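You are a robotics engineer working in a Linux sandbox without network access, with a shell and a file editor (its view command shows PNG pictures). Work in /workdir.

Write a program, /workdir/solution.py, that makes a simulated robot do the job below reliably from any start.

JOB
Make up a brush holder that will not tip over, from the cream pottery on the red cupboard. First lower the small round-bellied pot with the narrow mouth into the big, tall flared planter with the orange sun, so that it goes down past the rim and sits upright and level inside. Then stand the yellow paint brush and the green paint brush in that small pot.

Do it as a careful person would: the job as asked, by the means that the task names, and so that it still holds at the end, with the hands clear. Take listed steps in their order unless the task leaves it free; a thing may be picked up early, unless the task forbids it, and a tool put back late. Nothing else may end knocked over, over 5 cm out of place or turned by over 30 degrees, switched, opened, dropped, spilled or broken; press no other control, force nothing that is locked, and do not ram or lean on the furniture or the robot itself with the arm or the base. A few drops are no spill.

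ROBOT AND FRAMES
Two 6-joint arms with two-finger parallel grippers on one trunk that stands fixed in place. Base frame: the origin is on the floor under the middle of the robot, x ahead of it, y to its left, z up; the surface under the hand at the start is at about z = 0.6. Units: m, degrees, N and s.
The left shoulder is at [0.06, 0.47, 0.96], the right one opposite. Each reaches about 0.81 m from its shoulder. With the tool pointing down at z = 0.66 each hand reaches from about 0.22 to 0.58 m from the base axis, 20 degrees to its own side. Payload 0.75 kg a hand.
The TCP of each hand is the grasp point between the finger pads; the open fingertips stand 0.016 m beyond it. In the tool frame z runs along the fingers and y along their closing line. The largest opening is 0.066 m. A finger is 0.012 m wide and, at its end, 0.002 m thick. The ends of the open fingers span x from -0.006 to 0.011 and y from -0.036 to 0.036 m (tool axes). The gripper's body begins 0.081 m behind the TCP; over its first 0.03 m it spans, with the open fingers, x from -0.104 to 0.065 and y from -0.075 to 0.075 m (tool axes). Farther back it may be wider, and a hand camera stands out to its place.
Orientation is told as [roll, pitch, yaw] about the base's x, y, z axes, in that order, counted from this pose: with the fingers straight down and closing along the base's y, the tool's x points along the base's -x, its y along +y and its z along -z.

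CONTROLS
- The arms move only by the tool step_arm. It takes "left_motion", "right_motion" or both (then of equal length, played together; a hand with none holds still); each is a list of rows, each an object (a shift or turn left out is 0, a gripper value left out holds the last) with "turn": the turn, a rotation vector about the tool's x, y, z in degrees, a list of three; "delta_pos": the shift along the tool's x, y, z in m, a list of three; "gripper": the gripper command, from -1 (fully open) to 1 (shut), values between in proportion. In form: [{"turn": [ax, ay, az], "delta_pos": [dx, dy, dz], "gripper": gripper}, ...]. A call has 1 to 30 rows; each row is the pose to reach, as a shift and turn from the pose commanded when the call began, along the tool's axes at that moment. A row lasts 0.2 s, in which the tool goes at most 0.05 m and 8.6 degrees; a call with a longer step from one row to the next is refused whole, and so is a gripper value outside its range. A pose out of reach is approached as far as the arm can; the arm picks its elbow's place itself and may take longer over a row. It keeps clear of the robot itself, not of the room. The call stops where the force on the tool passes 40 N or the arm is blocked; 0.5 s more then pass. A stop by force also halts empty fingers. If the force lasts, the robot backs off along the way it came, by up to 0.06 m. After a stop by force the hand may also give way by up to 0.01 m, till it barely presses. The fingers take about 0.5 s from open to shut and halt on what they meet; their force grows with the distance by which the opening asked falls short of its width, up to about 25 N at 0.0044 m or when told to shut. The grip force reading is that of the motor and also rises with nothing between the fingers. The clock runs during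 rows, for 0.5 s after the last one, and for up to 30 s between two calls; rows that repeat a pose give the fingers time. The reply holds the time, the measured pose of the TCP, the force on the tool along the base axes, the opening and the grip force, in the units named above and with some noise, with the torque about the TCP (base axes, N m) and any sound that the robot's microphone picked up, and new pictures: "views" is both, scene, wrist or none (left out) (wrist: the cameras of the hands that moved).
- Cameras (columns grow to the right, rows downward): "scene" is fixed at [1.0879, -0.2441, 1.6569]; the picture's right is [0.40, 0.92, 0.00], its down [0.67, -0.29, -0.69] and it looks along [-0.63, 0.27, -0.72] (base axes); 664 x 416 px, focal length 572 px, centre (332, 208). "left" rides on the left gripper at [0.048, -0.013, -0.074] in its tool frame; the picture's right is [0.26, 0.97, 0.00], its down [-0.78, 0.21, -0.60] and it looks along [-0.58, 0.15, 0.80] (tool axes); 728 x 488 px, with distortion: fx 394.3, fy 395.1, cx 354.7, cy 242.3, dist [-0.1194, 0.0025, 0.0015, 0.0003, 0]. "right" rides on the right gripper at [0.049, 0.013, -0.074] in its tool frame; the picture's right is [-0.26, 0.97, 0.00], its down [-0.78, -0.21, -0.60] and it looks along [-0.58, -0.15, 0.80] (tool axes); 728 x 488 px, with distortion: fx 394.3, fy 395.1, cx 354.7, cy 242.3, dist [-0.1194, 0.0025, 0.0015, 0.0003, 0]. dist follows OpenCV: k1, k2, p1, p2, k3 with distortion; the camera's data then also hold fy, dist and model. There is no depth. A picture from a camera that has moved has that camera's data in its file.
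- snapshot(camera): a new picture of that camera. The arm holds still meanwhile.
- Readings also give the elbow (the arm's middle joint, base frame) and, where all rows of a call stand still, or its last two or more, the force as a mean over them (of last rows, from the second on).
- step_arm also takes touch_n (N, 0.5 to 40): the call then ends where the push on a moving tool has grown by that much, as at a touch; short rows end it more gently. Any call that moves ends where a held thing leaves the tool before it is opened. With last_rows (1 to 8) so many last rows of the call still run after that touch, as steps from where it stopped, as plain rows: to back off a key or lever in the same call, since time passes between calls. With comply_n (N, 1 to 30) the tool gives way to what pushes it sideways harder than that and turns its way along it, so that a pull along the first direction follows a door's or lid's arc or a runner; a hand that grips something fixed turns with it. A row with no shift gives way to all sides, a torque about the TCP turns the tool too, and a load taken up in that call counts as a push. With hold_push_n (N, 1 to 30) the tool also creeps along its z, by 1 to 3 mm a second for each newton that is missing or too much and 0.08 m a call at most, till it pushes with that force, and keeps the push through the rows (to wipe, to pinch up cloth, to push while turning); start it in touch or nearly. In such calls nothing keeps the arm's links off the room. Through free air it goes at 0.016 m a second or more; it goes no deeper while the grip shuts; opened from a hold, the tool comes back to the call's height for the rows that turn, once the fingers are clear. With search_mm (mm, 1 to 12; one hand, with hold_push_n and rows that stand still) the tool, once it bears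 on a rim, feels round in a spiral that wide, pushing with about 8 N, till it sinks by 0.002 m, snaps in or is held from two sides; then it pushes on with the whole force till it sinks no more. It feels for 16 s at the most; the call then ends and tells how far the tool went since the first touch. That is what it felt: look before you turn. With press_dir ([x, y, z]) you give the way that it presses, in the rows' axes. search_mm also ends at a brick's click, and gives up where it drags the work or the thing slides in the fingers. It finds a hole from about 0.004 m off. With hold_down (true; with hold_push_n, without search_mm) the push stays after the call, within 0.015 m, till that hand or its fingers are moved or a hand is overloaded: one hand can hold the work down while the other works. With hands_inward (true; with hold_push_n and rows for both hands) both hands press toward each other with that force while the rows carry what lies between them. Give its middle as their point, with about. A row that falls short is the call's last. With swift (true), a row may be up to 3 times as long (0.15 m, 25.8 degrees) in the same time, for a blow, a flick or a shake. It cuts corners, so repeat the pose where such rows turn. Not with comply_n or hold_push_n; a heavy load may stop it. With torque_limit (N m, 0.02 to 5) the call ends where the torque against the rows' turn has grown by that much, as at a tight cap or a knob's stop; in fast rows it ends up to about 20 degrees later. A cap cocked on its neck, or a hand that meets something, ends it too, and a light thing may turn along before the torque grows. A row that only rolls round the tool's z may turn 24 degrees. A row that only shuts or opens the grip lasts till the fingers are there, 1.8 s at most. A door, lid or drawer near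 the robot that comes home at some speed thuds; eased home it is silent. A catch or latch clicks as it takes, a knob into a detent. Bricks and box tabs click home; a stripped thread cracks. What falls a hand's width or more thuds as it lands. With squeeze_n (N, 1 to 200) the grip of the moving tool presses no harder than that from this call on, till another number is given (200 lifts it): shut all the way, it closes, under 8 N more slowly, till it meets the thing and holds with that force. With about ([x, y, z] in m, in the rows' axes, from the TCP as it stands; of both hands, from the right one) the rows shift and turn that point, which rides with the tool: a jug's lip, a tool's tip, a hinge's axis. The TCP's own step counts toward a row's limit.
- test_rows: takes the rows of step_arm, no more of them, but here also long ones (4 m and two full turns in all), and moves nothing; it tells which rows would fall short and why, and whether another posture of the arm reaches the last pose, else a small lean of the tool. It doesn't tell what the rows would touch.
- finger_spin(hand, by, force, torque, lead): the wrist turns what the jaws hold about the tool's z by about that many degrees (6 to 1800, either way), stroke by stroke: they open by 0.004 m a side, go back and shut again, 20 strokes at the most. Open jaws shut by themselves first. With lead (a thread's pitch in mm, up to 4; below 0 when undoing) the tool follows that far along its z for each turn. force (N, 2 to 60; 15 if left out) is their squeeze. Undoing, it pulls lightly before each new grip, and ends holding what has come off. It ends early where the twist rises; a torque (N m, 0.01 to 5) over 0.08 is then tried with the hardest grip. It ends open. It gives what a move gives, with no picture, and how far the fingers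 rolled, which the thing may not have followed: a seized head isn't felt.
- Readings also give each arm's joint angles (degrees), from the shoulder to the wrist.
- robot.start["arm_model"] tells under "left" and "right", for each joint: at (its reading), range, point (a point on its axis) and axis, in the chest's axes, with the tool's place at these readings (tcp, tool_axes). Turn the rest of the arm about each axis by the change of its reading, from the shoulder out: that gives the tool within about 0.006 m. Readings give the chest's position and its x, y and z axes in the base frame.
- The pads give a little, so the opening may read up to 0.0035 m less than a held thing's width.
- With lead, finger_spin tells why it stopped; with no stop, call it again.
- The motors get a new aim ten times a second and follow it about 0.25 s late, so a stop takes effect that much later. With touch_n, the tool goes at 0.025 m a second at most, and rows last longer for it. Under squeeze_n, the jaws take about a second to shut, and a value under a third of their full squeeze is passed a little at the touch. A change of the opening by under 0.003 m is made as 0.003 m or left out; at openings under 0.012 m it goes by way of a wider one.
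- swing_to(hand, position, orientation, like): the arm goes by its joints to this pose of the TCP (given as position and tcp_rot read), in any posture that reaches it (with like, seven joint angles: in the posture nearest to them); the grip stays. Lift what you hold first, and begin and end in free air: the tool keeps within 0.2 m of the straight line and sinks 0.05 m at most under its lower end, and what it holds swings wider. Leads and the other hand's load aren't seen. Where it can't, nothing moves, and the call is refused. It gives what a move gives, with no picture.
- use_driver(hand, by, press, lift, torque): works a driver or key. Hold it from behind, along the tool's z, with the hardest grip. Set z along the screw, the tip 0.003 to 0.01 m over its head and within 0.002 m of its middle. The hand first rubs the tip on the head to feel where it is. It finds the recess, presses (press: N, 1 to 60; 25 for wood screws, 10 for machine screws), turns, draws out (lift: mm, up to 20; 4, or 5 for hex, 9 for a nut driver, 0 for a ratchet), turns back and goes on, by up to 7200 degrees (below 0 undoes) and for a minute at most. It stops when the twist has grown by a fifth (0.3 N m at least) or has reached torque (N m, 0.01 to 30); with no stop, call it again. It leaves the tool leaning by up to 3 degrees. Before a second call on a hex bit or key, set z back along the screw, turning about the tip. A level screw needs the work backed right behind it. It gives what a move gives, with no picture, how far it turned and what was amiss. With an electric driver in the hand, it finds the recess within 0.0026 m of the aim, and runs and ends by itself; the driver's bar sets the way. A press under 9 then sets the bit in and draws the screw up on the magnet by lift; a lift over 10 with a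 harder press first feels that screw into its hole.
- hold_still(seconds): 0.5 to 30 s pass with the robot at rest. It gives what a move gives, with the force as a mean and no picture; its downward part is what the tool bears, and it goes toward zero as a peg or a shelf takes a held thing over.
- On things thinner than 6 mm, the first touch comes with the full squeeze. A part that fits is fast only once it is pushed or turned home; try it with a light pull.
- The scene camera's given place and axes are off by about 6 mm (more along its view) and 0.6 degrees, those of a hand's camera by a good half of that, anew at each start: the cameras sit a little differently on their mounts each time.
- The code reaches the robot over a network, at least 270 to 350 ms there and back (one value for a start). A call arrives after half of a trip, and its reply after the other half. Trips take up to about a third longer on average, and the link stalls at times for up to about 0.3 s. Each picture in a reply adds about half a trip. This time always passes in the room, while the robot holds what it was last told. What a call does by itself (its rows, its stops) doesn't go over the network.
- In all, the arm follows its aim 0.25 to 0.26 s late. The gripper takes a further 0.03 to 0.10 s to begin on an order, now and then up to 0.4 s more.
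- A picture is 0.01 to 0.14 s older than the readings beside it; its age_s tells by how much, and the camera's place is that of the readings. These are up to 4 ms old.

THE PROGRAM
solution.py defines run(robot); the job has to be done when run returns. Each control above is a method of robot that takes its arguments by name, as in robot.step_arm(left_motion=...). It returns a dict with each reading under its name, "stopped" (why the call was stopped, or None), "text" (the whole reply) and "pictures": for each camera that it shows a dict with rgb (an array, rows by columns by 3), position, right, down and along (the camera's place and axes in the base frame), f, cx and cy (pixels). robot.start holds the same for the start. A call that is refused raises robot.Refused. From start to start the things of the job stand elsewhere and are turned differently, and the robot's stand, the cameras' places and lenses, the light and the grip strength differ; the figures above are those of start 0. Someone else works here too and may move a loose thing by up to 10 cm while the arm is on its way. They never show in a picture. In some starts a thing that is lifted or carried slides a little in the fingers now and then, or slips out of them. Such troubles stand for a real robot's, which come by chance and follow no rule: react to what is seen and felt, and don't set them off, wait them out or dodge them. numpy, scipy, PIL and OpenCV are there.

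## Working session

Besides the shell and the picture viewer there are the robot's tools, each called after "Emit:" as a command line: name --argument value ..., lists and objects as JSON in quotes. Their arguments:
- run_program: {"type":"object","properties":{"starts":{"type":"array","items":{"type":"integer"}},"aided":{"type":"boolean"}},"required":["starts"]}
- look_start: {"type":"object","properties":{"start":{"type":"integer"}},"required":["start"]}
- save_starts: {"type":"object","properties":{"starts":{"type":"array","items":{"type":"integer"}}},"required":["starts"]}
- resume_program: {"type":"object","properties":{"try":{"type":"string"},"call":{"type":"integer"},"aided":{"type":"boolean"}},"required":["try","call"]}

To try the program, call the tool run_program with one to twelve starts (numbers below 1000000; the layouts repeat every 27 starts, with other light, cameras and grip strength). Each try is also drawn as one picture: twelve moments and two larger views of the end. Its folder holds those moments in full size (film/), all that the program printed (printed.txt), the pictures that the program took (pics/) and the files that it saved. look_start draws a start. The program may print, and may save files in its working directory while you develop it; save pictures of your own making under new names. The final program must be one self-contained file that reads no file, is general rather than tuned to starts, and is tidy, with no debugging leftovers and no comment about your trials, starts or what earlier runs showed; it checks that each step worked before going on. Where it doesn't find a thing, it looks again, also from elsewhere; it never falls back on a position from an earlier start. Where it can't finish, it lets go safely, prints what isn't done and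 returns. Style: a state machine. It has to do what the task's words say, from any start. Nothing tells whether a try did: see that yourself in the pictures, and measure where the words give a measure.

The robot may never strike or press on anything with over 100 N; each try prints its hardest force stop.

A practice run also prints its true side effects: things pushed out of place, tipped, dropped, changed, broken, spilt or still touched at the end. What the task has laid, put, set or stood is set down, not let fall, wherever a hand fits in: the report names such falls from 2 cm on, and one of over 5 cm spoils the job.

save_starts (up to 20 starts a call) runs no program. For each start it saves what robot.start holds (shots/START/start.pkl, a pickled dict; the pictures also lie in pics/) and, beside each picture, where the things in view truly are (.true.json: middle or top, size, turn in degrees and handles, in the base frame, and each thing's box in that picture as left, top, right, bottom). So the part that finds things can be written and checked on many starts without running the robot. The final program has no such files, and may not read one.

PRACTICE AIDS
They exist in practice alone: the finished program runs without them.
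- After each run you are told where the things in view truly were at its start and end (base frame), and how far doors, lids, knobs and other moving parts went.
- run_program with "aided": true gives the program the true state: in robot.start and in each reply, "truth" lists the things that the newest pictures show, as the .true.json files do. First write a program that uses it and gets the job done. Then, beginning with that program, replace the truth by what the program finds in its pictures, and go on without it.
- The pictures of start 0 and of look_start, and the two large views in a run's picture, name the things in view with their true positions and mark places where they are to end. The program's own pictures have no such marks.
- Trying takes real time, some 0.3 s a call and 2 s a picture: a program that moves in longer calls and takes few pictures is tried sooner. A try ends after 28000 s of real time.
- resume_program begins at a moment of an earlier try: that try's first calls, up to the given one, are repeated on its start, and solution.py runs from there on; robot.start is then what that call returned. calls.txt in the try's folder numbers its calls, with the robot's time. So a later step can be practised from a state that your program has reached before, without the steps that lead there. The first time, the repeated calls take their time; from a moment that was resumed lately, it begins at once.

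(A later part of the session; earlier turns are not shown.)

```bash
cd /workdir; cat src/i_job.py
```

```text
# ---------------------------------------------------------------- the job as a state machine

MAX_SETBACKS, MAX_PLANS = 16, 28
HELD_WIDTH = (0.001, 0.011)        # openings at which the fingers hold a wall or a handle
LEVEL = 10 * DEG                   # a pot that stands on its base is seen to lean less than this
HARD_PLAN = 8                      # a plan that costs more is a reason to make room
TASKS = {"pot": "the small pot does not sit level in the planter",
         "yellow": "the yellow brush does not stand in the pot",
         "green": "the green brush does not stand in the pot"}


class Job:
    """Each state is a method that does one step, checks it and returns the next state."""

    def __init__(self, robot):
        self.robot, self.world = robot, World()
        for hand in HANDS:
            self.world.note_reading(hand, read_arm(hand, robot.start))
        self.arms = {hand: Arm(robot, self.world, hand) for hand in HANDS}
        self.pot, self.planter = self.world.things["pot"], self.world.things["planter"]
        self.order = [self.world.things[name] for name in TASKS]
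        self.brushes = self.order[1:]
        self.eye = np.array(robot.start["pictures"]["scene"]["position"])
        self.parked, self.moving = set(), HANDS[0]
        self.looks = dict.fromkeys(HANDS, 0)                    # pictures that tied each hand to the room
        self.plans = dict.fromkeys(self.order, 0)
        self.failed = {thing: [] for thing in self.world.things.values()}
        self.misfits = {thing: [] for thing in self.order}
        self.slid = np.zeros(3)                                 # how far the planter has been slid
        self.setbacks = self.seatings = self.carries = 0
        self.plan = self.goal = self.wanted = None

    def run(self):
        state = self.survey
        while state:
            try:
                state = state()
            except (Setback, ArithmeticError, LookupError, ValueError) as setback:
                print("Setback:", setback)
                self.setbacks += 1
                state = self.recover if self.setbacks < MAX_SETBACKS else self.give_up

    # what is known

    def is_done(self, thing):
        if thing.inside is not goal_vessel(self.world, thing):
            return False
        pose = self.world.where(thing)
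        return thing is not self.pot or tilt(pose) < LEVEL and pose.p[2] < TOP + FLOOR + 0.006

    def to_do(self):
        """The things still to be dealt with. A pot that will not get more level is left as it is."""
        settled = self.pot.inside and (self.seatings > 2 or len(self.world.contents(self.planter)) > 1)
        left = [t for t in self.order if not self.is_done(t) and not (t is self.pot and settled)]
        if self.pot in left and self.plans[self.pot] >= MAX_PLANS:
            return []
        return [t for t in left if self.plans[t] < MAX_PLANS]

    def missing(self):
        return self.world.back is None or not all(t.known for t in (self.planter, self.pot, self.wanted))

    def held(self):
        return next((t for t in self.order if t.hand), None)

    def grips_something(self, hand):
        return HELD_WIDTH[0] < self.arms[hand].width < HELD_WIDTH[1]

    def grip_pose(self):
        thing = self.plan.thing
        return resting(thing, self.world.where(thing)) @ spun(self.plan.spin) @ self.plan.grip

    def goal_origin(self):
        """What `self.goal` is counted from: a goal in a vessel moves with the estimate of that vessel."""
        if self.plan.relay is not None:
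            return np.zeros(3)
        vessel = goal_vessel(self.world, self.plan.thing)
        if not vessel.known:
            raise Setback(f"{vessel} is no longer where it was")
        return self.world.where(vessel).p

    def goal_tool(self, share=0.0):
        """The tool pose that has the held thing at its goal, or this share of the way up from it."""
        thing, goal = self.plan.thing, self.goal.shifted(self.goal_origin())
        rise = goal_rise(self.world, thing, goal) if self.plan.relay is None else 0.03 * UP
        return goal.shifted(share * rise) @ self.world.local(thing).inv()

    # looking and going places

    def take_in(self, pictures):
        """Feeds pictures to the estimate and returns their views, that of the scene first."""
        views = [View(name, pictures[name], self.world.readings) for name in ("scene",) + HANDS if name in pictures]
        for view in views:
            observe(self.world, view)
            if view.camera != "scene" and view.matches() > 60:
                self.looks[view.camera] += 1
        return views

    def look(self, hand, scene=True):
        if self.held():
            self.world.allow_slide(self.held())
        pictures = self.arms[hand].rest(views="both" if scene else "wrist")["pictures"]
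        if self.held() and not self.grips_something(self.held().hand):
            raise Setback(f"{self.held()} is no longer in the hand")
        return self.take_in({name: p for name, p in pictures.items() if name in ("scene", hand)})

    def park(self, hand):
        if hand in self.parked:
            return
        self.moving = hand
        for q in choose_park(self.world, hand, self.eye):
            if self.arms[hand].travel(q):
                return self.parked.add(hand)
        raise Setback(f"no place to park the {hand} arm")

    def look_clear(self):
        """Takes a picture of the scene with both arms parked, and corrects what they had hidden before."""
        for hand in HANDS:
            self.park(hand)
        view = self.take_in(self.robot.snapshot(camera="scene")["pictures"])[0]
        find_back(self.world, view)
        mistaken = mistaken_vessels(self.world, view) if self.world.back else []
        for vessel in mistaken:
            self.world.forget(vessel)
        if mistaken:
            observe(self.world, view)

    def travel(self, hand, q, width=None):
        """Gets the other arm out of the way and goes to a true joint vector; tells whether there was a path."""
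        self.park(other_hand(hand))
        self.parked.discard(hand)
        self.moving, thing = hand, self.held()
        return self.arms[hand].travel(q, width, thing and (thing, self.world.local(thing)))

    def face(self, hand, targets, steep=False, avoid=()):
        """Points a hand's camera at the targets; tells whether that could be done."""
        self.park(other_hand(hand))
        q = choose_view(self.world, hand, targets, steep, avoid)
        return q is not None and self.travel(hand, q, FULL_OPEN)

    def look_round(self, centre, size):
        """Yields the views so far as the cameras look down on a place from up to three sides."""
        targets, scene, views = centre + size * heading(np.arange(4) * np.pi / 2), [], []
        first = min(HANDS, key=lambda hand: length(SHOULDER[hand] - centre) - 0.2 * (hand == self.moving))
        for hand in [first, first, other_hand(first), other_hand(first), first]:
            if len(views) < 3 and self.face(hand, targets, True, [view.fitted.p for view in views]):
                *scene, view = self.look(hand)
                views.append(view)
                yield scene + views

    def look_into(self, vessel):
        """Finds anew what is in a vessel, and looks whether a missing brush has come to rest at it."""
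        world, witnesses = self.world, {}
        brushes = [t for t in self.brushes if not t.known or t in world.contents(vessel)]
        for views in self.look_round(world.where(vessel).p + 0.12 * UP, 0.07):
            fits, count = views[-1].matched.get("pot", (0, 0))
            if self.pot.inside is vessel and fits < 0.55 * count:
                world.forget(self.pot)
                observe(world, views[-1])
            if not vessel.known:
                return
            witnesses = {t: locate_brush(world, views, t, vessel) for t in brushes if t.inside or not t.known}
            settled = vessel is not self.planter or self.is_done(self.pot)
            if len(views) > 2 and settled and all(count > 1 for count in witnesses.values()):
                break
        for brush, count in witnesses.items():
            if not count:
                world.forget(brush)

    def back_off(self, hand):
        """Leaves whatever the hand is close to, by the straight way that has most room."""
        arm, space = self.arms[hand], Space(self.world, hand)
        ways = unit([UP, UP - arm.tool.axis, -arm.tool.axis])
        q = inverse(hand, arm.tool.shifted(ways[:, None] * np.linspace(0.01, 0.06, 6)[:, None]))
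        room = np.minimum(space.clearance(np.nan_to_num(q), arm.width), 0.03).mean(1)
        room[space.slack(q)[:, -1].min(1) < -2 * DEG] = -1
        if room.max() > -1 and space.clearance(self.world.joints(hand), arm.width) < 0.04:
            arm.line(arm.tool.shifted(0.06 * ways[room.argmax()]))

    def press_down(self, hand, target):
        """Sinks onto a tool pose in which the fingertips or the load meet what is under them."""
        arm = self.arms[hand]
        arm.line(target.shifted(0.01 * UP), 0.012)
        arm.trim(target.shifted(0.01 * UP), 0.003)
        arm.line(target.shifted(-0.003 * UP), 0.006, free=False)

    # states

    def survey(self):
        self.take_in(self.robot.start["pictures"])
        for hand in HANDS:
            self.arms[hand].resync()
        self.look_clear()
        return self.decide

    def decide(self):
        if self.world.upset and self.pot.inside:
            return self.inspect
        to_do = self.to_do()
        if not to_do:
            return self.finish
        thing = self.wanted = self.pot if self.pot in to_do else min(to_do, key=lambda t: self.plans[t] // 7)
        self.plans[thing] += 1
        if self.missing():
            return self.search
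        if thing is self.pot and self.world.upset:
            return self.examine
        self.plan = choose_plan(self.world, thing, self.failed[thing], self.misfits[thing])
        hand = self.plan.hand if self.plan else nearest_hands(self.world.where(thing).p)[0]
        if self.looks[hand] < 2 or self.plan is None and self.plans[thing] % 2:
            self.looks[hand] += 1
            if self.face(hand, self.world.where(thing).apply(thing.spheres()[0][::5])):
                self.look(hand)
            return self.decide
        if self.plan is None or self.plan.cost > HARD_PLAN:
            others = [t for t in to_do if t is not thing and t.known]
            self.plan = choose_slide(self.world, [thing] + others, self.slid) or self.plan
        if self.plan is None:
            print(f"No way is seen to get {thing} to its place")
            self.plans[thing] += 6
            return self.decide
        return self.approach

    def search(self):
        """Looks for what is missing: with the arms out of the way, into the planter, then all along the top."""
        self.world.upset |= not self.pot.known
        self.look_clear()
        for hand in HANDS:
            if self.missing():
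                self.look(hand, scene=False)
        stops = []
        if self.planter.known:
            stops.append(self.world.where(self.planter).apply(self.planter.rings[-1, ::8]))
        if self.world.back is not None:
            normal, offset = self.world.back
            middle = (offset - TOP_DEPTH / 2) * normal + TOP * UP
            along = np.cross(UP, normal)
            patch = middle - 0.45 * normal[1] * along + 0.06 * heading(np.arange(3) * 2 * np.pi / 3)
            stops += [patch + side * along + depth * normal for side in (0, 0.2, -0.2, 0.4, -0.4)
                      for depth in (0.09, -0.09)]
        for targets in stops:
            if not self.missing():
                return self.decide
            for hand in nearest_hands(targets.mean(0)):
                if self.face(hand, targets):
                    self.look(hand)
                    break
        for vessel in self.world.vessels():
            if self.missing() and self.wanted in self.brushes and vessel.known and vessel.on_top:
                self.look_into(vessel)
        if self.missing():
            print(f"What is needed for {self.wanted} was not found")
            self.plans[self.wanted] += MAX_PLANS // 2
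        return self.decide

    def examine(self):
        """Looks at the pot from two places above it, to tell whether it still stands upright."""
        spot, views = self.world.middle(self.pot), []
        for views in self.look_round(spot, 0.05):
            if len(views) > 2:
                break
        score, pose = find_attitude(self.world, views[1:] or self.look(self.moving), spot)
        self.world.forget(self.pot)
        if score > 0.25:
            self.world.upset = False
            self.world.put_on_top(self.pot, pose, 0.004)
            self.look(self.moving)
        return self.decide

    def approach(self):
        hand, thing = self.plan.hand, self.plan.thing
        planned, start = self.grip_pose(), self.world.where(thing).p
        if not self.travel(hand, inverse(hand, hover(thing, planned)), opening(thing)):
            self.failed[thing].append((hand, planned))
            return self.decide
        self.world.loosen(thing, [0.002, 0.002, 0])
        view = self.look(hand)[-1]
        if thing.on_top and thing.known and self.world.evidence(view, thing)[0] < 0.1:
            self.world.forget(thing)
        if not thing.known or length(self.grip_pose().p - planned.p) > 0.015:
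            return self.decide
        if not np.isfinite(Space(self.world, hand).cost(top_stages(thing, self.grip_pose()[None]), -0.002)[0]):
            return self.decide
        if thing is self.planter:
            self.plan = self.plan._replace(relay=self.plan.relay.shifted(self.world.where(thing).p - start))
        self.arms[hand].trim(hover(thing, self.grip_pose()), 0.005)
        return self.push if self.plan.push else self.grasp

    def push(self):
        """Tips the fallen pot back onto its base by the top of its rim."""
        arm, target = self.arms[self.plan.hand], self.grip_pose()
        way, upright = righting_stroke(self.world.where(self.pot))
        self.misfits[self.pot].append(self.plan)
        arm.line(target, 0.012, POT_LOOSE)
        arm.trim(target)
        self.world.upset = True
        for point in way[1:]:
            arm.line(Pose(point, target.R), 0.005, free=False)
        self.world.put_on_top(self.pot, upright, 0.01)
        arm.line(hover(self.pot, arm.tool))
        return self.decide

    def grasp(self):
        hand, thing = self.plan.hand, self.plan.thing
        arm, target = self.arms[hand], self.grip_pose()
        self.failed[thing].append((hand, target))
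        dip = lies_flat(thing) * abs(target.R[2, 1]) * (arm.width - 0.008) / 2    # the lower fingertip lands first
        if lies_flat(thing):
            self.press_down(hand, target.shifted(dip * UP))
        else:
            arm.line(target, 0.012)
            arm.trim(target)
        self.look(hand, scene=False)
        if not thing.known or length(self.grip_pose().p - arm.tool.p) > 0.014:
            raise Setback(f"{thing} is not between the fingers")
        if dip > 0.001:
            arm.line(target.shifted(-0.003 * UP), 0.002, width=0.012, free=False)
        arm.rest(0, rows=2)
        if not self.grips_something(hand):
            raise Setback(f"the fingers missed {thing}")
        if thing is self.planter:
            return self.slide
        miss = (arm.tool.inv() @ self.grip_pose()).p * [1, 0, 1]
        held = (spun(self.plan.spin if is_pottery(thing) else 0) @ self.plan.grip).inv().shifted(miss)
        turn = np.array([7, 1, 4] if is_pottery(thing) else [1, 4, 1]) * DEG
        self.world.put(thing, held, [0.001] * 3, turn, hand, pivot=np.zeros(3))
        self.carries = 0
        return self.lift

    def slide(self):
        """Draws the planter along the top, with the gripped side eased up so that it trails and cannot trip."""
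        arm, start = self.arms[self.plan.hand], self.world.where(self.planter).p
        tool, shift = arm.tool, (self.plan.relay.p - start) * [1, 1, 0]
        ease = 0.003 * UP if (tool.p - start) @ shift > 0 else 0
        self.slid += shift
        arm.line(tool.shifted(shift + ease), 0.004, free=False)
        arm.line(tool.shifted(shift), 0.004, free=False)
        moved = (arm.tool.p - tool.p) * [1, 1, 0]
        self.slid += moved - shift
        arm.rest(POT_OPEN, rows=2)
        self.world.put_on_top(self.planter, self.world.where(self.planter).shifted(moved), 0.004)
        for thing in self.world.contents(self.planter):
            self.world.put_inside(thing, self.world.where(thing).shifted(moved), thing.inside)
        arm.line(hover(self.planter, arm.tool))
        self.failed[self.planter].pop()
        return self.inspect

    def lift(self):
        thing, hand = self.held(), self.held().hand
        arm, pose = self.arms[hand], self.world.where(thing)
        low, rise = min(pose.p, pose.p + thing.height * pose.axis, key=lambda end: end[2]), 0.75 * way_up(arm.tool)
        for vessel in self.world.vessels():
            if vessel.on_top and length((low - self.world.where(vessel).p)[:2]) < vessel.radius:
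                rise = max(TOP + vessel.height + 0.022 - low[2], 0.01) * UP
        arm.line(arm.tool.shifted(rise), 0.012)
        colour, bare, _ = self.world.evidence(self.look(hand)[-1], thing)
        if bare > 0.3 and bare > colour:
            raise Setback(f"{thing} is not seen in the hand")
        return self.carry

    def choose_goal(self):
        """Picks the end pose that suits the grip as it now is; failing that, a place on the top."""
        thing, hand = self.held(), self.held().hand
        space, grip = Space(self.world, hand), self.world.local(thing).inv()[None]

        def best(poses, costs):
            costs = costs + 0.5 * length((inverse(hand, poses @ grip) - self.world.joints(hand)) * REACH)
            order = cheapest(np.nan_to_num(costs.ravel(), nan=np.inf, posinf=np.inf), 1)
            return poses[np.unravel_index(order[0], costs.shape)] if len(order) else None

        def best_on_top(spots, costs):
            costs = top_costs(space, thing, spots, grip)[:, 0] + costs[:, None]
            return best(spots[:, None] @ spun(spins(thing)[0]), costs)

        goal, relay = None, self.plan.relay
        if self.carries <= 3 and relay is None and goal_vessel(self.world, thing).known:
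            poses, costs = goal_poses(self.world, thing)
            goal = best(poses, costs + goal_costs(space, thing, poses, grip)[0])
        elif self.carries <= 3 and relay is not None and room_on_top(self.world, thing, relay[None])[0] > 0:
            goal = best_on_top(relay[None], np.zeros(1))
        if goal is None:
            spots, costs = free_spots(self.world, thing)
            goal = best_on_top(spots, costs + 0.5 * self.world.random.random(len(costs)))
            if goal is None:
                raise Setback(f"no place is seen for {thing}")
            if relay is None:
                self.misfits[thing].append(self.plan)
            self.plan = self.plan._replace(relay=resting(thing, goal))
        self.goal = goal.shifted(-self.goal_origin())

    def carry(self):
        thing, hand = self.held(), self.held().hand
        self.carries += 1
        if self.carries > 7:
            raise Setback(f"{thing} cannot be brought anywhere")
        self.choose_goal()
        planned = self.goal_tool(1)
        if not self.travel(hand, inverse(hand, planned)):
            return self.carry
        self.look(hand)
        if self.plan.relay is None and not goal_vessel(self.world, thing).known:
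            return self.carry
        above = self.goal_tool(1)
        if length(above.p - planned.p) > 0.02 or length(rotvec(above.R @ planned.R.T)) > 6 * DEG:
            return self.carry
        self.arms[hand].trim(above, 0.005)
        return self.lower

    def lower(self):
        thing, hand = self.held(), self.held().hand
        arm = self.arms[hand]
        if self.plan.relay is None:
            halfway = self.goal_tool(0.5 if is_pottery(thing) else 0.7)
            arm.line(halfway)
            arm.trim(halfway)
            self.look(hand)
        bears_on_it = is_pottery(thing) or self.plan.relay is not None
        if bears_on_it:
            self.press_down(hand, self.goal_tool())
        else:
            arm.line(self.goal_tool(), 0.01, free=False)
        for _ in range(2):
            self.look(hand, scene=not bears_on_it)
            off = self.world.where(thing).p - self.goal.p - self.goal_origin()
            if off[2] < (0.004 if bears_on_it else 0.008) and length(off[:2]) < 0.015:
                return self.release
            if off[2] > 0.015 or length(off[:2]) >= 0.015:
                break
            arm.line(self.goal_tool().shifted(-0.004 * UP), 0.005, free=False)
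        if off[2] < 0.008 and length(off[:2]) < 0.015:
            return self.release
        raise Setback(f"{thing} does not go down to its place")

    def release(self):
        thing, hand = self.held(), self.held().hand
        arm, pose = self.arms[hand], self.world.where(thing)
        if self.plan.relay is not None:
            self.world.put_on_top(thing, pose, 0.004)
            arm.rest(POT_OPEN if is_pottery(thing) else POT_LOOSE, rows=2)
            arm.line(hover(thing, arm.tool))
            self.failed[thing].pop()
            self.look(hand)
            return self.decide
        if is_pottery(thing):
            upright = Pose(pose.p * [1, 1, 0] + (TOP + FLOOR) * UP, rot(np.cross(pose.axis, UP)) @ pose.R)
            self.world.put_inside(thing, upright, self.planter)
            self.seatings += 1
            arm.rest(POT_LOOSE, rows=2)
            arm.line(backed(arm.tool, 0.03))
            arm.line(arm.tool.shifted(0.04 * UP))
        else:
            self.world.put_inside(thing, pose, self.pot)
            arm.rest(BRUSH_OPEN, rows=2)
            arm.line(backed(arm.tool, 0.06))
        return self.inspect

    def inspect(self):
        """Checks what the planter now holds."""
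        self.world.upset &= not self.pot.inside
        if self.planter.known:
            self.look_into(self.planter)
        return self.decide

    def recover(self):
        """Goes on with what is still in the hand; else lets go, backs off and looks afresh."""
        hand, thing = self.moving, self.held()
        arm = self.arms[hand]
        if thing and self.grips_something(hand) and self.carries <= 7:
            self.carries += 1
            return self.lift
        self.world.upset = True
        if thing:
            self.let_go()
        elif arm.width < POT_LOOSE:
            arm.rest(POT_LOOSE, rows=2)
        with suppress(Setback):
            self.back_off(hand)
        self.look(hand)
        return self.decide

    def let_go(self):
        """Lowers what is held straight down until it bears on something, and opens the hand."""
        thing = self.held()
        arm = self.arms[thing.hand]
        lowest = self.world.where(thing).apply(thing.spheres()[0])[:, 2].min() - 0.01
        self.world.forget(thing)
        if self.grips_something(arm.hand):
            with suppress(Setback):
                arm.line(arm.tool.shifted((TOP - lowest) * UP), 0.008, free=False, touch_n=10)
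        arm.rest(POT_OPEN, rows=2)

    def finish(self):
        self.look_clear()
        return self.decide if self.to_do() else self.report

    def give_up(self):
        with suppress(Setback, ArithmeticError, LookupError, ValueError):
            if self.held():
                self.let_go()
            self.arms[self.moving].rest(max(self.arms[self.moving].width, POT_LOOSE))
            self.back_off(self.moving)
            for hand in HANDS:
                self.park(hand)
        return self.report

    def report(self):
        undone = [TASKS[thing.name] for thing in self.order if not self.is_done(thing)]
        if undone:
            print("Not done:", "; ".join(undone))
        else:
            print("Done: the pot sits in the planter and both brushes stand in it")


def run(robot):
    Job(robot).run()
```

```bash
cd /workdir; cat src/d_world.py; cat src/e_find.py
```

```text
# ---------------------------------------------------------------- the estimate of the world

def top_points(step, z=TOP):
    """A grid over all of the level that the top can take up, as rows by columns by 3."""
    x, y = np.meshgrid(np.arange(0.05, 0.85, step), np.arange(-0.8, 0.8, step), indexing="ij")
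    return np.stack([x, y, np.full_like(x, z)], -1)


CELLS = top_points(0.01)
DRIFT = np.r_[[0.0013] * 3, [0.3 * DEG] * 3]   # part of a tool's error that changes with the posture


class World:
    """Kalman filter over the errors of the cameras and arms and over the poses of the things."""

    def __init__(self):
        self.things = make_things()
        self.fingers = {hand: Fingers(hand) for hand in HANDS}
        self.readings, self.mounts = {}, {}
        self.back = None               # the top's back edge: its normal and its distance
        self.back_seen = None          # how well a picture showed it, that picture, and two sight lines to it
        self.upset = False             # whether something may have fallen since it was last looked at
        self.bare = np.zeros(CELLS.shape[:2], bool)
        self.random = np.random.default_rng(0)
        spreads = {"scene": np.r_[0.003, 0.003, 0.010, [0.4 * DEG] * 3]}
        for hand in HANDS:
            spreads[hand, "joints"] = np.array([1, 0.7, 1, 1.5, 2.5, 4]) * DEG
            spreads[hand, "mount"] = np.r_[0.0025, 0.0025, 0.005, [0.3 * DEG] * 3]
            spreads[hand, "offset"] = np.full(3, 0.002)
            spreads[hand, "drift"] = DRIFT
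        for name in self.things:
            spreads[name] = np.zeros(6)
            spreads[name, "waves"] = np.full(8 if isinstance(self.things[name], Vessel) else 0, 0.7)
        ends = np.cumsum([len(s) for s in spreads.values()])
        self.at = {key: slice(end - len(s), end) for (key, s), end in zip(spreads.items(), ends)}
        self.P = np.diag(np.concatenate(list(spreads.values())) ** 2)
        self.x = np.zeros(len(self.P))
        self.x[self.at["scene"]][2] = 0.006

    # poses for the estimate, or for a batch of states X

    def error(self, key, X=None):
        e = (self.x if X is None else X)[..., self.at[key]]
        return Pose(e[..., :3], rot(e[..., 3:]))

    def tool(self, hand, reading=None, X=None):
        """Where the tool truly is when the motors give this reading."""
        X, reading = self.x if X is None else X, reading or self.readings[hand]
        bent = tool_at(hand, reading.q + X[..., self.at[hand, "joints"]])
        pose = bent @ tool_at(hand, reading.q).inv() @ reading.pose
        drift = self.error((hand, "drift"), X)
        return Pose(pose.p + drift.p, drift.R @ pose.R) @ Pose(X[..., self.at[hand, "offset"]], np.eye(3))

    def joints(self, hand):
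        return inverse(hand, self.tool(hand))

    def motor_joints(self, hand, q):
        """What the motors have to read for the arm to stand at the true joint vectors q."""
        pose = tool_at(hand, q) @ Pose(-self.x[self.at[hand, "offset"]], np.eye(3))
        drift = self.error((hand, "drift"))
        exact = inverse(hand, Pose(pose.p - drift.p, drift.R.T @ pose.R))
        return np.where(np.abs(exact - q).max(-1, keepdims=True) < 0.3, exact, q) - self.x[self.at[hand, "joints"]]

    def camera(self, view, X=None):
        if view.camera == "scene":
            return view.given @ self.error("scene", X)
        reading = view.readings[view.camera]
        mount = self.mounts.setdefault(view.camera, reading.pose.inv() @ view.given)
        return self.tool(view.camera, reading, X) @ mount @ self.error((view.camera, "mount"), X)

    def local(self, thing, X=None):
        """A thing's pose in the frame of what carries it."""
        if thing.name not in self.at:
            return thing.pose
        e = self.error(thing.name, X)
        return Pose(thing.pose.p + e.p, e.R @ thing.pose.R)

    def where(self, thing, view=None, X=None):
        if thing.hand is None:
            return self.local(thing, X)
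        return self.tool(thing.hand, view and view.readings[thing.hand], X) @ self.local(thing, X)

    def middle(self, thing):
        pose = self.where(thing)
        return pose.p + pose.axis * thing.height / 2

    def waves(self, thing, X=None):
        return (self.x if X is None else X)[..., self.at.get((thing.name, "waves"), slice(0))]

    def is_bare(self, points):
        """Whether some picture has shown the bare top under these points."""
        i, j = (np.round((points[..., k] - CELLS[0, 0, k]) / 0.01).astype(int) for k in (0, 1))
        return self.bare[np.clip(i, 0, len(self.bare) - 1), np.clip(j, 0, self.bare.shape[1] - 1)]

    def inset(self, points):
        """How far points are inside the top's front and back edges."""
        depth = self.back[1] - points @ self.back[0]
        return np.minimum(depth, TOP_DEPTH - depth)

    def vessels(self):
        return [t for t in self.things.values() if t.known and isinstance(t, Vessel)]

    def contents(self, vessel):
        return [t for t in self.things.values() if t.inside and vessel in (t.inside, t.inside.inside)]

    # changes of the world

    def reset(self, key, covariance):
        block = self.at[key]
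        self.x[block], self.P[block], self.P[:, block] = 0, 0, 0
        self.P[block, block] = covariance

    def put(self, thing, pose, shift, turn, hand=None, inside=None, pivot=None):
        """Sets a thing's pose with fresh spreads of position and of rotation about a pivot."""
        thing.pose, thing.hand, thing.inside = pose, hand, inside
        self.reset(thing.name, 0)
        self.loosen(thing, shift, turn, pivot)

    def loosen(self, thing, shift, turn=(0, 0, 0), pivot=None):
        """Widens the spread of a pose; `shift` and `turn` are spreads by axis or rows of directions."""
        shift, turn = (np.diag(a) if np.ndim(a) == 1 else np.array(a) for a in (shift, turn))
        arm = np.zeros(3) if pivot is None else self.local(thing).p - pivot
        modes = np.block([[shift, 0 * shift], [np.cross(turn, arm), turn]])
        self.P[self.at[thing.name], self.at[thing.name]] += modes.T @ modes

    def put_on_top(self, thing, pose, spread):
        self.forget(thing)
        middle = pose.p + pose.axis * thing.height / 2
        if isinstance(thing, Brush):
            pose = lying(middle, bearing(pose.axis))
            self.put(thing, pose, [spread, spread, 0.0003], [0, 0, 10 * spread], pivot=np.r_[middle[:2], pose.p[2]])
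        elif is_tipped(pose):
            turns = [25 * spread * UP, 3 * DEG * pose.R[:, 1], 0 * UP]
            self.put(thing, pose, [spread, spread, 0.001], turns, pivot=middle)
        else:
            self.put(thing, Pose(np.r_[pose.p[:2], TOP], np.eye(3)), [spread, spread, 0], [0, 0, 0])

    def put_inside(self, thing, pose, vessel):
        """Sets the pose of the pot in the planter, or of a brush that stands in or leans on a vessel."""
        if isinstance(thing, Vessel):
            self.put(thing, pose, [0.003] * 3, np.array([4, 4, 2]) * DEG, None, vessel, pose.p + 0.04 * pose.axis)
        else:
            self.put(thing, pose, [0.004, 0.004, 0.001], np.full(3, 3 * DEG), None, vessel, pose.p + 0.08 * pose.axis)

    def allow_slide(self, thing):
        """Widens the spread of a held thing's pose by what it can slide and swivel between the pads."""
        if isinstance(thing, Vessel):
            self.loosen(thing, [0.0025, 0.0005, 0.0025], np.array([4, 5, 2]) * DEG, np.zeros(3))
        else:
            shifts = [0.005 * self.local(thing).axis, [0, 0.0003, 0], [0, 0, 0.001]]
            self.loosen(thing, shifts, np.array([0.5, 3, 0.5]) * DEG, np.zeros(3))

    def forget(self, thing):
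        thing.pose = thing.hand = thing.inside = None
        self.reset((thing.name, "waves"), np.eye(len(self.waves(thing))) / 2)

    def note_reading(self, hand, reading):
        moved = length(reading.q - self.readings[hand].q) if hand in self.readings else 0
        self.readings[hand] = reading
        self.redraw(hand, moved / 0.8)

    def redraw(self, hand, amount):
        """Lets the posture-bound part of a tool's error fade and be renewed."""
        block, keep = self.at[hand, "drift"], np.exp(-amount)
        self.x[block] *= keep
        self.P[block] *= keep
        self.P[:, block] *= keep
        self.P[block, block] += (1 - keep ** 2) * np.diag(DRIFT ** 2)

    # what a picture can show

    def hidden(self, points, eye, view=None, but=None, margin=0.003):
        """Whether the beam, the shelf or a vessel lies between the eye and points in the base frame."""
        def level(z):
            t = (z - points[:, 2]) / (eye[2] - points[:, 2] + 1e-9)
            return points + t[:, None] * (eye - points), (t > 0) & (t < 1)

        covered = np.zeros(len(points), bool)
        for z in BEAM_Z:
            p, between = level(z)
            covered |= between & (p[:, 0] < BEAM_FRONT + margin) & (np.abs(p[:, 1]) < BEAM_SIDE)
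        if self.back:
            p, between = level(SHELF_Z[1])
            covered |= between & (p @ self.back[0] > self.back[1] - 0.01)
        for vessel in self.vessels():
            if vessel is not but:
                into = self.where(vessel, view).inv()
                covered |= vessel.hides(into.apply(points), into.apply(eye[None])[0], margin)
        return covered

    def visible(self, view, thing, points, X=None):
        """Pixel positions of a thing's points, which of them are in plain view, and pixels per metre."""
        camera, points = self.camera(view, X), self.where(thing, view, X).apply(points)
        ahead = camera.inv().apply(points)
        u = view.pixels(ahead)
        ok = view.shows(u) & (ahead[:, 2] > 0.03)
        if not isinstance(thing, Fingers):
            ok &= ~self.hidden(points, camera.p, view, but=thing)
        return u, ok, view.f[0] / np.maximum(ahead[:, 2:], 0.03)

    def evidence(self, view, thing):
        """How many of a thing's probe points show its colour, show the bare top, and could be seen."""
        seen = self.camera(view).inv() @ self.where(thing, view)
        if seen.p[2] < 0.02 and isinstance(thing, Vessel):
            return 0, 0, 0
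        probes = thing.probes(view, seen, self.waves(thing))
        u, ok, _ = self.visible(view, thing, probes)
        colour = thing.colour(view, u)
        counts = colour, ramp(view.at("red", u, 1.2), 0.8, 0.95), 1 - view.at("dark", u) * (1 - colour)
        return tuple(float(c[ok].sum()) / len(probes) for c in counts)

    # the filter's update

    def project(self, view, thing, feature, X):
        points = feature.points
        if feature.bend is not None:
            points = points + np.einsum("nik,...k->...ni", feature.bend, self.waves(thing, X))
        return view.pixels((self.camera(view, X).inv() @ self.where(thing, view, X)).apply(points))

    def gather(self, view, things, x):
        """The features that this state puts in the picture, with their pixels and Jacobians."""
        found, X = [], x + 1e-6 * np.eye(len(x))
        for thing in things:
            seen, waves = self.camera(view, x).inv() @ self.where(thing, view, x), self.waves(thing, x)
            if seen.p[2] < 0.02 and isinstance(thing, Vessel):
                continue
            for feature in thing.features(view, seen, waves):
                points = feature.points if feature.bend is None else feature.points + feature.bend @ waves
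                u, ok, scale = self.visible(view, thing, points, x)
                if ok.any():
                    J = ((self.project(view, thing, feature, X) - u) * feature.normal).sum(-1).T / 1e-6
                    found.append((thing, feature, u, ok, scale, J))
        return found

    def align(self, view, things, root):
        """A first guess by random search, for pictures that may lie many pixels off the estimate."""
        x, modes = self.x, root.T
        for blur in (5, 3, 2):
            found = self.gather(view, things, x)
            if not found:
                break
            X = x + self.random.standard_normal((700, len(modes))) @ modes
            score = np.zeros(len(X))
            for thing, feature, _, ok, scale, _ in found:
                at = view.across(self.project(view, thing, feature, X), feature.normal, blur)
                score += feature.rough(at, scale[:, 0] / blur)[:, ok].sum(1)
            best = X[np.argsort(-score)[:25]]
            x = best[:8].mean(0)
            modes = np.vstack([(best - x) / 6, 0.2 * root.T])
        return x

    def update(self, view, things):
        """Fits the estimate to a picture; returns how many points of each thing matched, and of how many."""
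        values, vectors = np.linalg.eigh(self.P)
        root = vectors * np.sqrt(np.maximum(values, 0))
        x, spread, matched = self.x, root, {}
        doubt = [length(J[ok] @ root) for _, _, _, ok, _, J in self.gather(view, things, x)]
        if not doubt:
            return matched
        if np.percentile(np.concatenate(doubt), 70) > 4:
            x = self.align(view, things, root)
        for span in (14, 9, 6, 4, 3):
            rows = []
            for thing, feature, u, ok, scale, J in self.gather(view, things, x):
                reach = np.minimum(3 + 3 * length(J @ root), np.clip(3 * length(J @ spread), span, 25))
                steps = np.arange(-np.ceil(reach[ok].max()) - 1, reach[ok].max() + 2, 0.5)
                normal = feature.normal[:, None]
                score = feature.respond(view.across(u[:, None] + steps[:, None] * normal, normal), scale)
                offset, good = best_step(score, steps, reach)
                good &= ok
                noise = np.hypot(0.5, (0.0002 if isinstance(thing, Fingers) else 0.0005) * scale[good, 0])
                if len(ok) == 2:
                    noise = 2.5 * noise
                rows.append((thing, ok.sum(), J[good], offset[good], noise, np.maximum(2 * noise, reach[good] / 4)))
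            if not sum(len(row[3]) for row in rows):
                return matched
            J, offset, noise, soft = (np.concatenate([row[k] for row in rows]) for k in range(2, 6))
            shared = np.concatenate([np.full(len(row[3]), max(1, len(row[3]) / 10)) for row in rows])
            A, target, residual = J @ root, offset + J @ (x - self.x), offset
            for k in (2, 1, 1, 1):
                weight = 1 / (shared * noise ** 2 * (1 + (residual / (k * soft)) ** 2) ** 2)
                information = np.eye(len(x)) + A.T @ (A * weight[:, None])
                z = np.linalg.solve(information, A.T @ (weight * target))
                residual = target - A @ z
            x, spread = self.x + root @ z, root @ np.linalg.cholesky(np.linalg.inv(information))
        self.x, self.P = x, spread @ spread.T
        fits = np.split(np.abs(residual) < 2 * noise + 0.5, np.cumsum([len(row[3]) for row in rows]))
        for (thing, count, *_), fit in zip(rows, fits):
            matched[thing.name] = matched.get(thing.name, 0) + np.array([fit.sum(), count])
        return matched
< truncated lines 293-396 >
... 0.1]
    options = []
    for vessel in wanted:
        nearby = attitudes(vessel.name == "pot" and world.upset)
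        u = view.pixels(into.apply(spots[:, None] + vessel.rings[5, ::6] * [0.8, 0.8, 1]))
        likely = spots[(vessel.colour(view, u).mean(1) > 0.35) & (view.at("red", u).mean(1) < 0.2)]
        scores = vessel_scores(view, into @ Pose(likely, np.eye(3)), vessel) if len(likely) else np.zeros(0)
        while len(scores) and scores.max() > 0.1:
            spot = likely[scores.argmax()]
            poses = nearby.shifted(spot * [1, 1, 0])
            fine = vessel_scores(view, into @ poses, vessel)
            options.append((fine.max(), vessel, spot, poses[fine.argmax()]))
            scores[length(likely - spot) < 0.04] = 0
    taken = [(v, world.middle(v)) for v in world.vessels() if v not in wanted]
    found = {}
    for score, vessel, spot, pose in sorted(options, key=lambda option: -option[0]):
        clear = all(length((spot - p)[:2]) > 0.7 * (vessel.radius + other.radius) for other, p in taken)
        if score > 0.42 and vessel not in found and clear:
            found[vessel] = pose
            taken.append((vessel, spot))
    return found


def mistaken_vessels(world, view):
    """The empty vessels that the picture shows elsewhere, or in whose place it shows another."""
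    free = [t for t in world.things.values() if isinstance(t, Vessel) and t.on_top and not world.contents(t)]
    found = find_vessels(world, view, free).items()
    return [vessel for vessel in free if vessel.known and any(
        (other is vessel) != (length((pose.p - world.middle(vessel))[:2]) < 0.05) for other, pose in found)]


def pot_scores(world, view, poses, blur):
    """How well a picture shows the pot's silhouette and mouth in each of these poses; `blur` is in metres."""
    pot, camera = world.things["pot"], world.camera(view)
    seen, ways = camera.inv() @ poses, heading(np.arange(24) * np.pi / 12)[:, :2]
    if seen.p[:, 2].min() < 0.06:
        return np.zeros(poses.shape)
    blur = max(round(blur * view.f[0] / seen.p[:, 2].mean()), 1)
    u = view.pixels(seen.apply(pot.rings[[0, 2, 4, 6, 8, 10], ::2].reshape(-1, 3)))
    at = view.across(np.take_along_axis(u, (u @ ways.T).argmax(1)[..., None], 1), ways, blur)
    silhouette = at("cream", -1.5) * (at("red", 1.5) - 0.2 * at("cream", 1.5)) - at("red", -1.5)
    u = view.pixels(seen.apply(pot.rings[-1, ::2]))
    at = view.across(u, ring_normals(u), blur)
    lip = np.minimum(rough_lip(at, None), 0.6) - 0.2 * at("cream", -1.5)
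    return silhouette.mean(1) + ramp(pot.facing(seen), 0.1, 0.3) * lip.mean(1)


def find_attitude(world, views, spot):
    """The pose of the pot on the top near this spot, upright or on its side, that fits the pictures best."""
    random, found = world.random, []
    for lean in REST_TILTS:
        spread = np.r_[0.012, 0.012, 2.0 * (lean > 0)]
        guesses = np.r_[spot[:2], 0] + spread * random.standard_normal((600 if lean else 200, 3))
        for blur, shrink in ((0.003, 0.3), (0.002, 0.15), (0.0012, 0.08)):
            poses = fallen(guesses[:, :2], guesses[:, 2], lean)
            scores = sum(pot_scores(world, view, poses, blur) for view in views)
            guesses = np.repeat(guesses[np.argsort(-scores)[:12]], 25, 0)
            guesses += shrink * spread * [1, 1, 0.4] * random.standard_normal(guesses.shape)
        found.append((scores.max() - 0.03 * len(views) * (lean > 0), poses[scores.argmax()]))
    return max(found, key=lambda pair: pair[0])


def find_nested(world, view):
    """The pose of the pot if the picture shows its mouth inside the planter, or None."""
    pot, planter, camera = world.things["pot"], world.things["planter"], world.camera(view)
    into, random, middle = camera.inv(), world.random, 0.042
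    centre = world.where(planter).p + (FLOOR + middle) * UP
    if not view.shows(view.pixels(into.apply(centre[None] + 0.04 * UP)), 20)[0] or into.apply(centre[None])[0, 2] < 0.1:
        return None
    scale = view.f[0] / length(centre - camera.p)
    spread = np.r_[0.004, 0.004, 0.002, 0.3, 0.3, 0]
    guesses = random.standard_normal((3000, 6)) * spread * random.uniform(0.1, 1.5, (3000, 1))
    for blur in np.round(np.maximum(scale * np.array([0.002, 0.0015, 0.001]), 1)):
        poses = Pose(centre + guesses[:, :3], rot(guesses[:, 3:])) @ Pose(-middle * UP, np.eye(3))
        ring = poses.apply(pot.rings[-1, ::2])
        u = view.pixels(into.apply(ring))
        score = rough_lip(view.across(u, unit(u - u.mean(1, keepdims=True)), blur), None)
        order = np.argsort(-score.sum(1))[:60]
        plain = ~world.hidden(ring[order].reshape(-1, 3), camera.p, view, but=pot).reshape(len(order), -1)
        score = (np.minimum(score[order], 0.6) * plain).mean(1) - 0.1 * length(guesses[order, 3:])
        best = poses[order[score.argmax()]]
        guesses = np.repeat(guesses[order[np.argsort(-score)[:10]]], 80, 0)
        guesses += random.standard_normal(guesses.shape) * spread * np.r_[[0.25] * 3, [0.12] * 3]
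    return best if score.max() > 0.36 else None


def find_lying(world, view, brush):
    """The pose of a brush that the picture shows lying on the top, or None."""
    camera = world.camera(view)
    into, points = camera.inv(), top_points(0.002, TOP + Brush.RADIUS)
    ahead = into.apply(points)
    u = view.pixels(ahead)
    paint = view.at("paint", u).astype("f4")
    ridge = cv2.morphologyEx(paint, cv2.MORPH_TOPHAT, np.ones((11, 11), "u1"))
    ground = cv2.blur(view.at("ground", u).astype("f4"), (13, 13))
    mask = (ridge > 0.2) & (paint > 0.3) & (ground > 0.2) & (ahead[..., 2] > 0.03) & (world.inset(points) > -0.03)
    count, labels = cv2.connectedComponents(cv2.dilate(mask.astype("u1"), np.ones((3, 3), "u1")))
    s = np.arange(-0.02, 0.2, 0.004)
    handle, head = (s > 0.002) & (s < Brush.HANDLE - 0.002), (s > Brush.HANDLE + 0.002) & (s < Brush.LENGTH - 0.008)
    outside = (s < -0.002) | (s > Brush.LENGTH + 0.002)
    best = 14, None
    for label in range(1, count):
        member = mask & (labels == label)
        part = points[member]
        if len(part) < 12 or (np.mean(view.at("green", u[member]) > 0.25) > 0.1) != (brush.name == "green"):
            continue
        scale = view.f[0] / ahead[member][:, 2].mean()
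        if np.percentile(view.at("vivid", u[member]), 80) < min(0.25 + 0.0003 * scale, 0.55):
            continue
        centre = part.mean(0)
        line = np.linalg.svd(part - centre, full_matrices=False)[2][0]
        for way in (line, -line):
            starts = centre - np.arange(0, Brush.HANDLE, 0.002)[:, None] * way
            trace = starts[:, None] + s[:, None] * way
            on, left, right = (view.pixels(into.apply(trace + k * np.cross(UP, way))) for k in (0, 0.012, -0.012))
            plain = ~world.hidden(trace.reshape(-1, 3), camera.p, view).reshape(trace.shape[:2]) & view.shows(on)
            colour = ramp(view.at("paint", on) - np.maximum(view.at("paint", left), view.at("paint", right)), 0.1, 0.3)
            red = view.at("red", on) * (1 - colour)
            flanked = np.minimum(view.at("red", left), view.at("red", right))
            score = handle * (colour - red) + head * (0.6 * flanked * (1 - red) - 0.3 * red - 1.5 * colour) \
                + outside * (0.3 * red - colour)
            score = (score * plain).sum(1)
            if score.max() > best[0]:
                best = score.max(), lying(starts[score.argmax()] + way * Brush.LENGTH / 2, bearing(way))
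    return best[1]


def brush_scores(world, view, brush, poses, hidden_too=False):
    """How well the picture shows a brush's handle and bristles, and no more of them, in each of these poses."""
    s = np.r_[np.linspace(6, 124, 20), -20, -12, -5, 135, 142, 149, 160, 166, 172, 186, 193] / 1000
    handle_weights, bristle_weights = np.repeat([1, -1, -2, 0], [20, 3, 3, 5]), np.repeat([0, 1.5, -2], [26, 3, 2])
    points = poses.apply(s[:, None] * UP)
    ahead = view.fitted.inv().apply(points)
    u = view.pixels(ahead)
    at = view.across(u, unit(u[:, 19:20] - u[:, :1])[..., ::-1] * [1, -1])
    core, aside = at(brush.name, 0), 2 + 1.7 * brush.thickness(s) * view.f[0] / np.maximum(ahead[..., 2], 0.03)
    handle = ramp(core - np.maximum(at(brush.name, aside), at(brush.name, -aside)), 0.015, 0.08) * ramp(core, 0.35, 0.5)
    bristles = ramp(np.minimum(at("shade", aside), at("shade", -aside)) - at("shade", 0), 0.5, 1.5)
    if not hidden_too:
        handle[:, :20] *= ~world.hidden(points[:, :20].reshape(-1, 3), view.fitted.p, view, margin=0).reshape(-1, 20)
    spread_out = np.minimum(length(u[:, 19] - u[:, 0]) / (5 * aside[:, :20].mean(1)), 1)
    return spread_out * (handle @ handle_weights + bristles @ bristle_weights) / 22


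def standing_poses(world):
    """Poses of a brush with its foot in the pot and leaning on its rim."""
    pot = world.things["pot"]
    x, y, toward = grid(*[np.arange(-0.032, 0.033, 0.004)] * 2, np.arange(0, 360, 4) * DEG)
    foot = np.c_[x, y, FLOOR + 0.001 + np.maximum(np.hypot(x, y) - 0.026, 0)]
    axis = unit((pot.mouth - Brush.RADIUS) * heading(toward) + pot.height * UP - foot)
    return (world.where(pot) @ pointing(foot, axis))[np.hypot(x, y) < 0.034]


def stray_poses(world, views, brush, vessel):
    """Likely poses of a brush anywhere about a vessel, from the places in which the pictures agree on its colour."""
    random, side, votes = world.random, np.arange(-0.15, 0.15, 0.003), 0
    points = world.where(vessel).p + np.stack(grid(side, side, np.arange(0.003, 0.19, 0.003)), -1)
    for view in views:
        size = 9 if view.camera == "scene" else 27
        ridge = cv2.morphologyEx(view.maps[brush.name], cv2.MORPH_TOPHAT, np.ones((size, size), "u1"))
        u = view.pixels(view.fitted.inv().apply(points))
        votes += ramp(sample(ridge, u), 0.08, 0.25) * ramp(view.at(brush.name, u), 0.35, 0.55)
    a, b = points[random.choice(np.argsort(-votes)[:400], (2, 4000))]
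    axis = unit(a - b + 1e-6)
    middle = a + axis * random.uniform(-0.06, 0.06, (len(a), 1))
    for spread in (1, 0.6, 0.3, 0.15):
        poses = pointing(middle - axis * Brush.HANDLE / 2, axis)
        best = np.repeat(np.argsort(-sum(brush_scores(world, view, brush, poses, True) for view in views))[:20], 50)
        shift, slide, turn = spread * random.standard_normal((3, len(best), 3))
        middle, axis = middle[best] + 0.003 * shift + 0.012 * slide[:, :1] * axis[best], unit(axis[best] + 0.06 * turn)
    return poses


def stands_in_pot(world, pose):
    pot = world.things["pot"]
    local = world.where(pot).inv() @ pose
    crossing = local.p + local.axis * (pot.height - local.p[2]) / max(local.axis[2], 0.1)
    return local.axis[2] > 0.6 and local.p[2] < 0.03 and max(length(local.p[:2]), length(crossing[:2])) < pot.radii[-1]


def locate_brush(world, views, brush, vessel):
    """Finds a brush in the pot or astray at a vessel; returns how many of the pictures show it."""
    def fit(poses):
        poses = poses[np.argsort(-sum(brush_scores(world, view, brush, poses, True) for view in views))[:200]]
        scores = np.array([brush_scores(world, view, brush, poses) for view in views])
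        best = scores.sum(0).argmax()
        return poses[best], np.sort(scores[:, best])[::-1]

    pot, pose, scores = world.things["pot"], None, np.zeros(2)
    if pot.inside is vessel:
        pose, scores = fit(standing_poses(world))
    if sum(view.camera != "scene" for view in views) > 1:
        stray, better = fit(stray_poses(world, views, brush, vessel))
        if better[1] > 0.4 and better.sum() > 1.25 * scores.sum():
            pose, scores = stray, better
    if scores[0] < 0.55 and scores.sum() < 0.9:
        return 0
    if max(pose.p[2], (pose.p + Brush.LENGTH * pose.axis)[2]) < TOP + 0.016:
        world.put_on_top(brush, pose, 0.004)
    else:
        world.put_inside(brush, pose, pot if pot.inside is vessel and stands_in_pot(world, pose) else vessel)
    for view in views:
        world.update(view, [brush])
    return max((scores > 0.3).sum(), 1)


def overshoot(world, view, brush):
    """How clearly a lying brush goes on beyond what is taken for the end of its handle."""
    points = np.array([(0, y, s) for y in (0, -0.01, 0.01) for s in np.linspace(-0.008, -0.022, 5)])
    u, ok, _ = world.visible(view, brush, points)
    red, left, right = view.at("red", u).reshape(3, -1)
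    return np.mean(ok[:5] * (1 - red) * (1 - view.at("dark", u[:5])) * left * right)


def has_gone(world, view, thing):
    """Whether the picture shows the bare top where the thing should be, or a brush the other way round."""
    colour, bare, _ = world.evidence(view, thing)
    return bare > 0.12 and bare > 0.2 * colour or isinstance(thing, Brush) and overshoot(world, view, thing) > 0.7


def observe(world, view):
    """Takes in a picture: refines what is known, drops what has gone and finds what is missing."""
    things, pot, planter = world.things.values(), world.things["pot"], world.things["planter"]
    if view.camera != "scene":
        fingers = world.fingers[view.camera]
        world.redraw(view.camera, 0.1)
        if view.readings[view.camera].width > 0.02:
            world.update(view, [fingers])
        fingers.blot_out(view, world.camera(view).inv() @ world.where(fingers, view))
    if world.back_seen is None:
        find_back(world, view)
    if world.back_seen:
        world.back = back_edge(world.camera(world.back_seen[1]), world.back_seen[2])
    before, fresh = (world.x.copy(), world.P.copy()), {}

    def fit():
        world.x, world.P = before[0].copy(), before[1].copy()
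        for thing, (pose, vessel) in fresh.items():
            world.forget(thing)
            if vessel:
                world.put_inside(thing, pose, vessel)
            else:
                world.put_on_top(thing, pose, 0.01)
        return world.update(view, [t for t in things if t.known])

    def adopt(poses, vessel=None):
        poses = {thing: (pose, vessel) for thing, pose in poses.items() if pose is not None}
        fresh.update(poses)
        return fit() if poses else matched

    matched = fit()
    gone = [t for t in things if t.known and t.on_top and has_gone(world, view, t)]
    if gone:
        for thing in gone + [t for vessel in gone for t in world.contents(vessel)]:
            world.forget(thing)
        world.bare[:] = False
        matched = fit()
    if world.back is not None:
        matched = adopt(find_vessels(world, view, [t for t in things if isinstance(t, Vessel) and not t.known]))
        if planter.known and not pot.known:
            matched = adopt({pot: find_nested(world, view)}, planter)
        matched = adopt({t: find_lying(world, view, t) for t in things if isinstance(t, Brush) and not t.known})
    view.fitted, view.matched = world.camera(view), matched
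    ahead = view.fitted.inv().apply(CELLS)
    if view.camera == "scene" or view.matches() > 40:
        world.bare |= (view.at("red", view.pixels(ahead), 2) > 0.95) & (ahead[..., 2] > 0.05)
```

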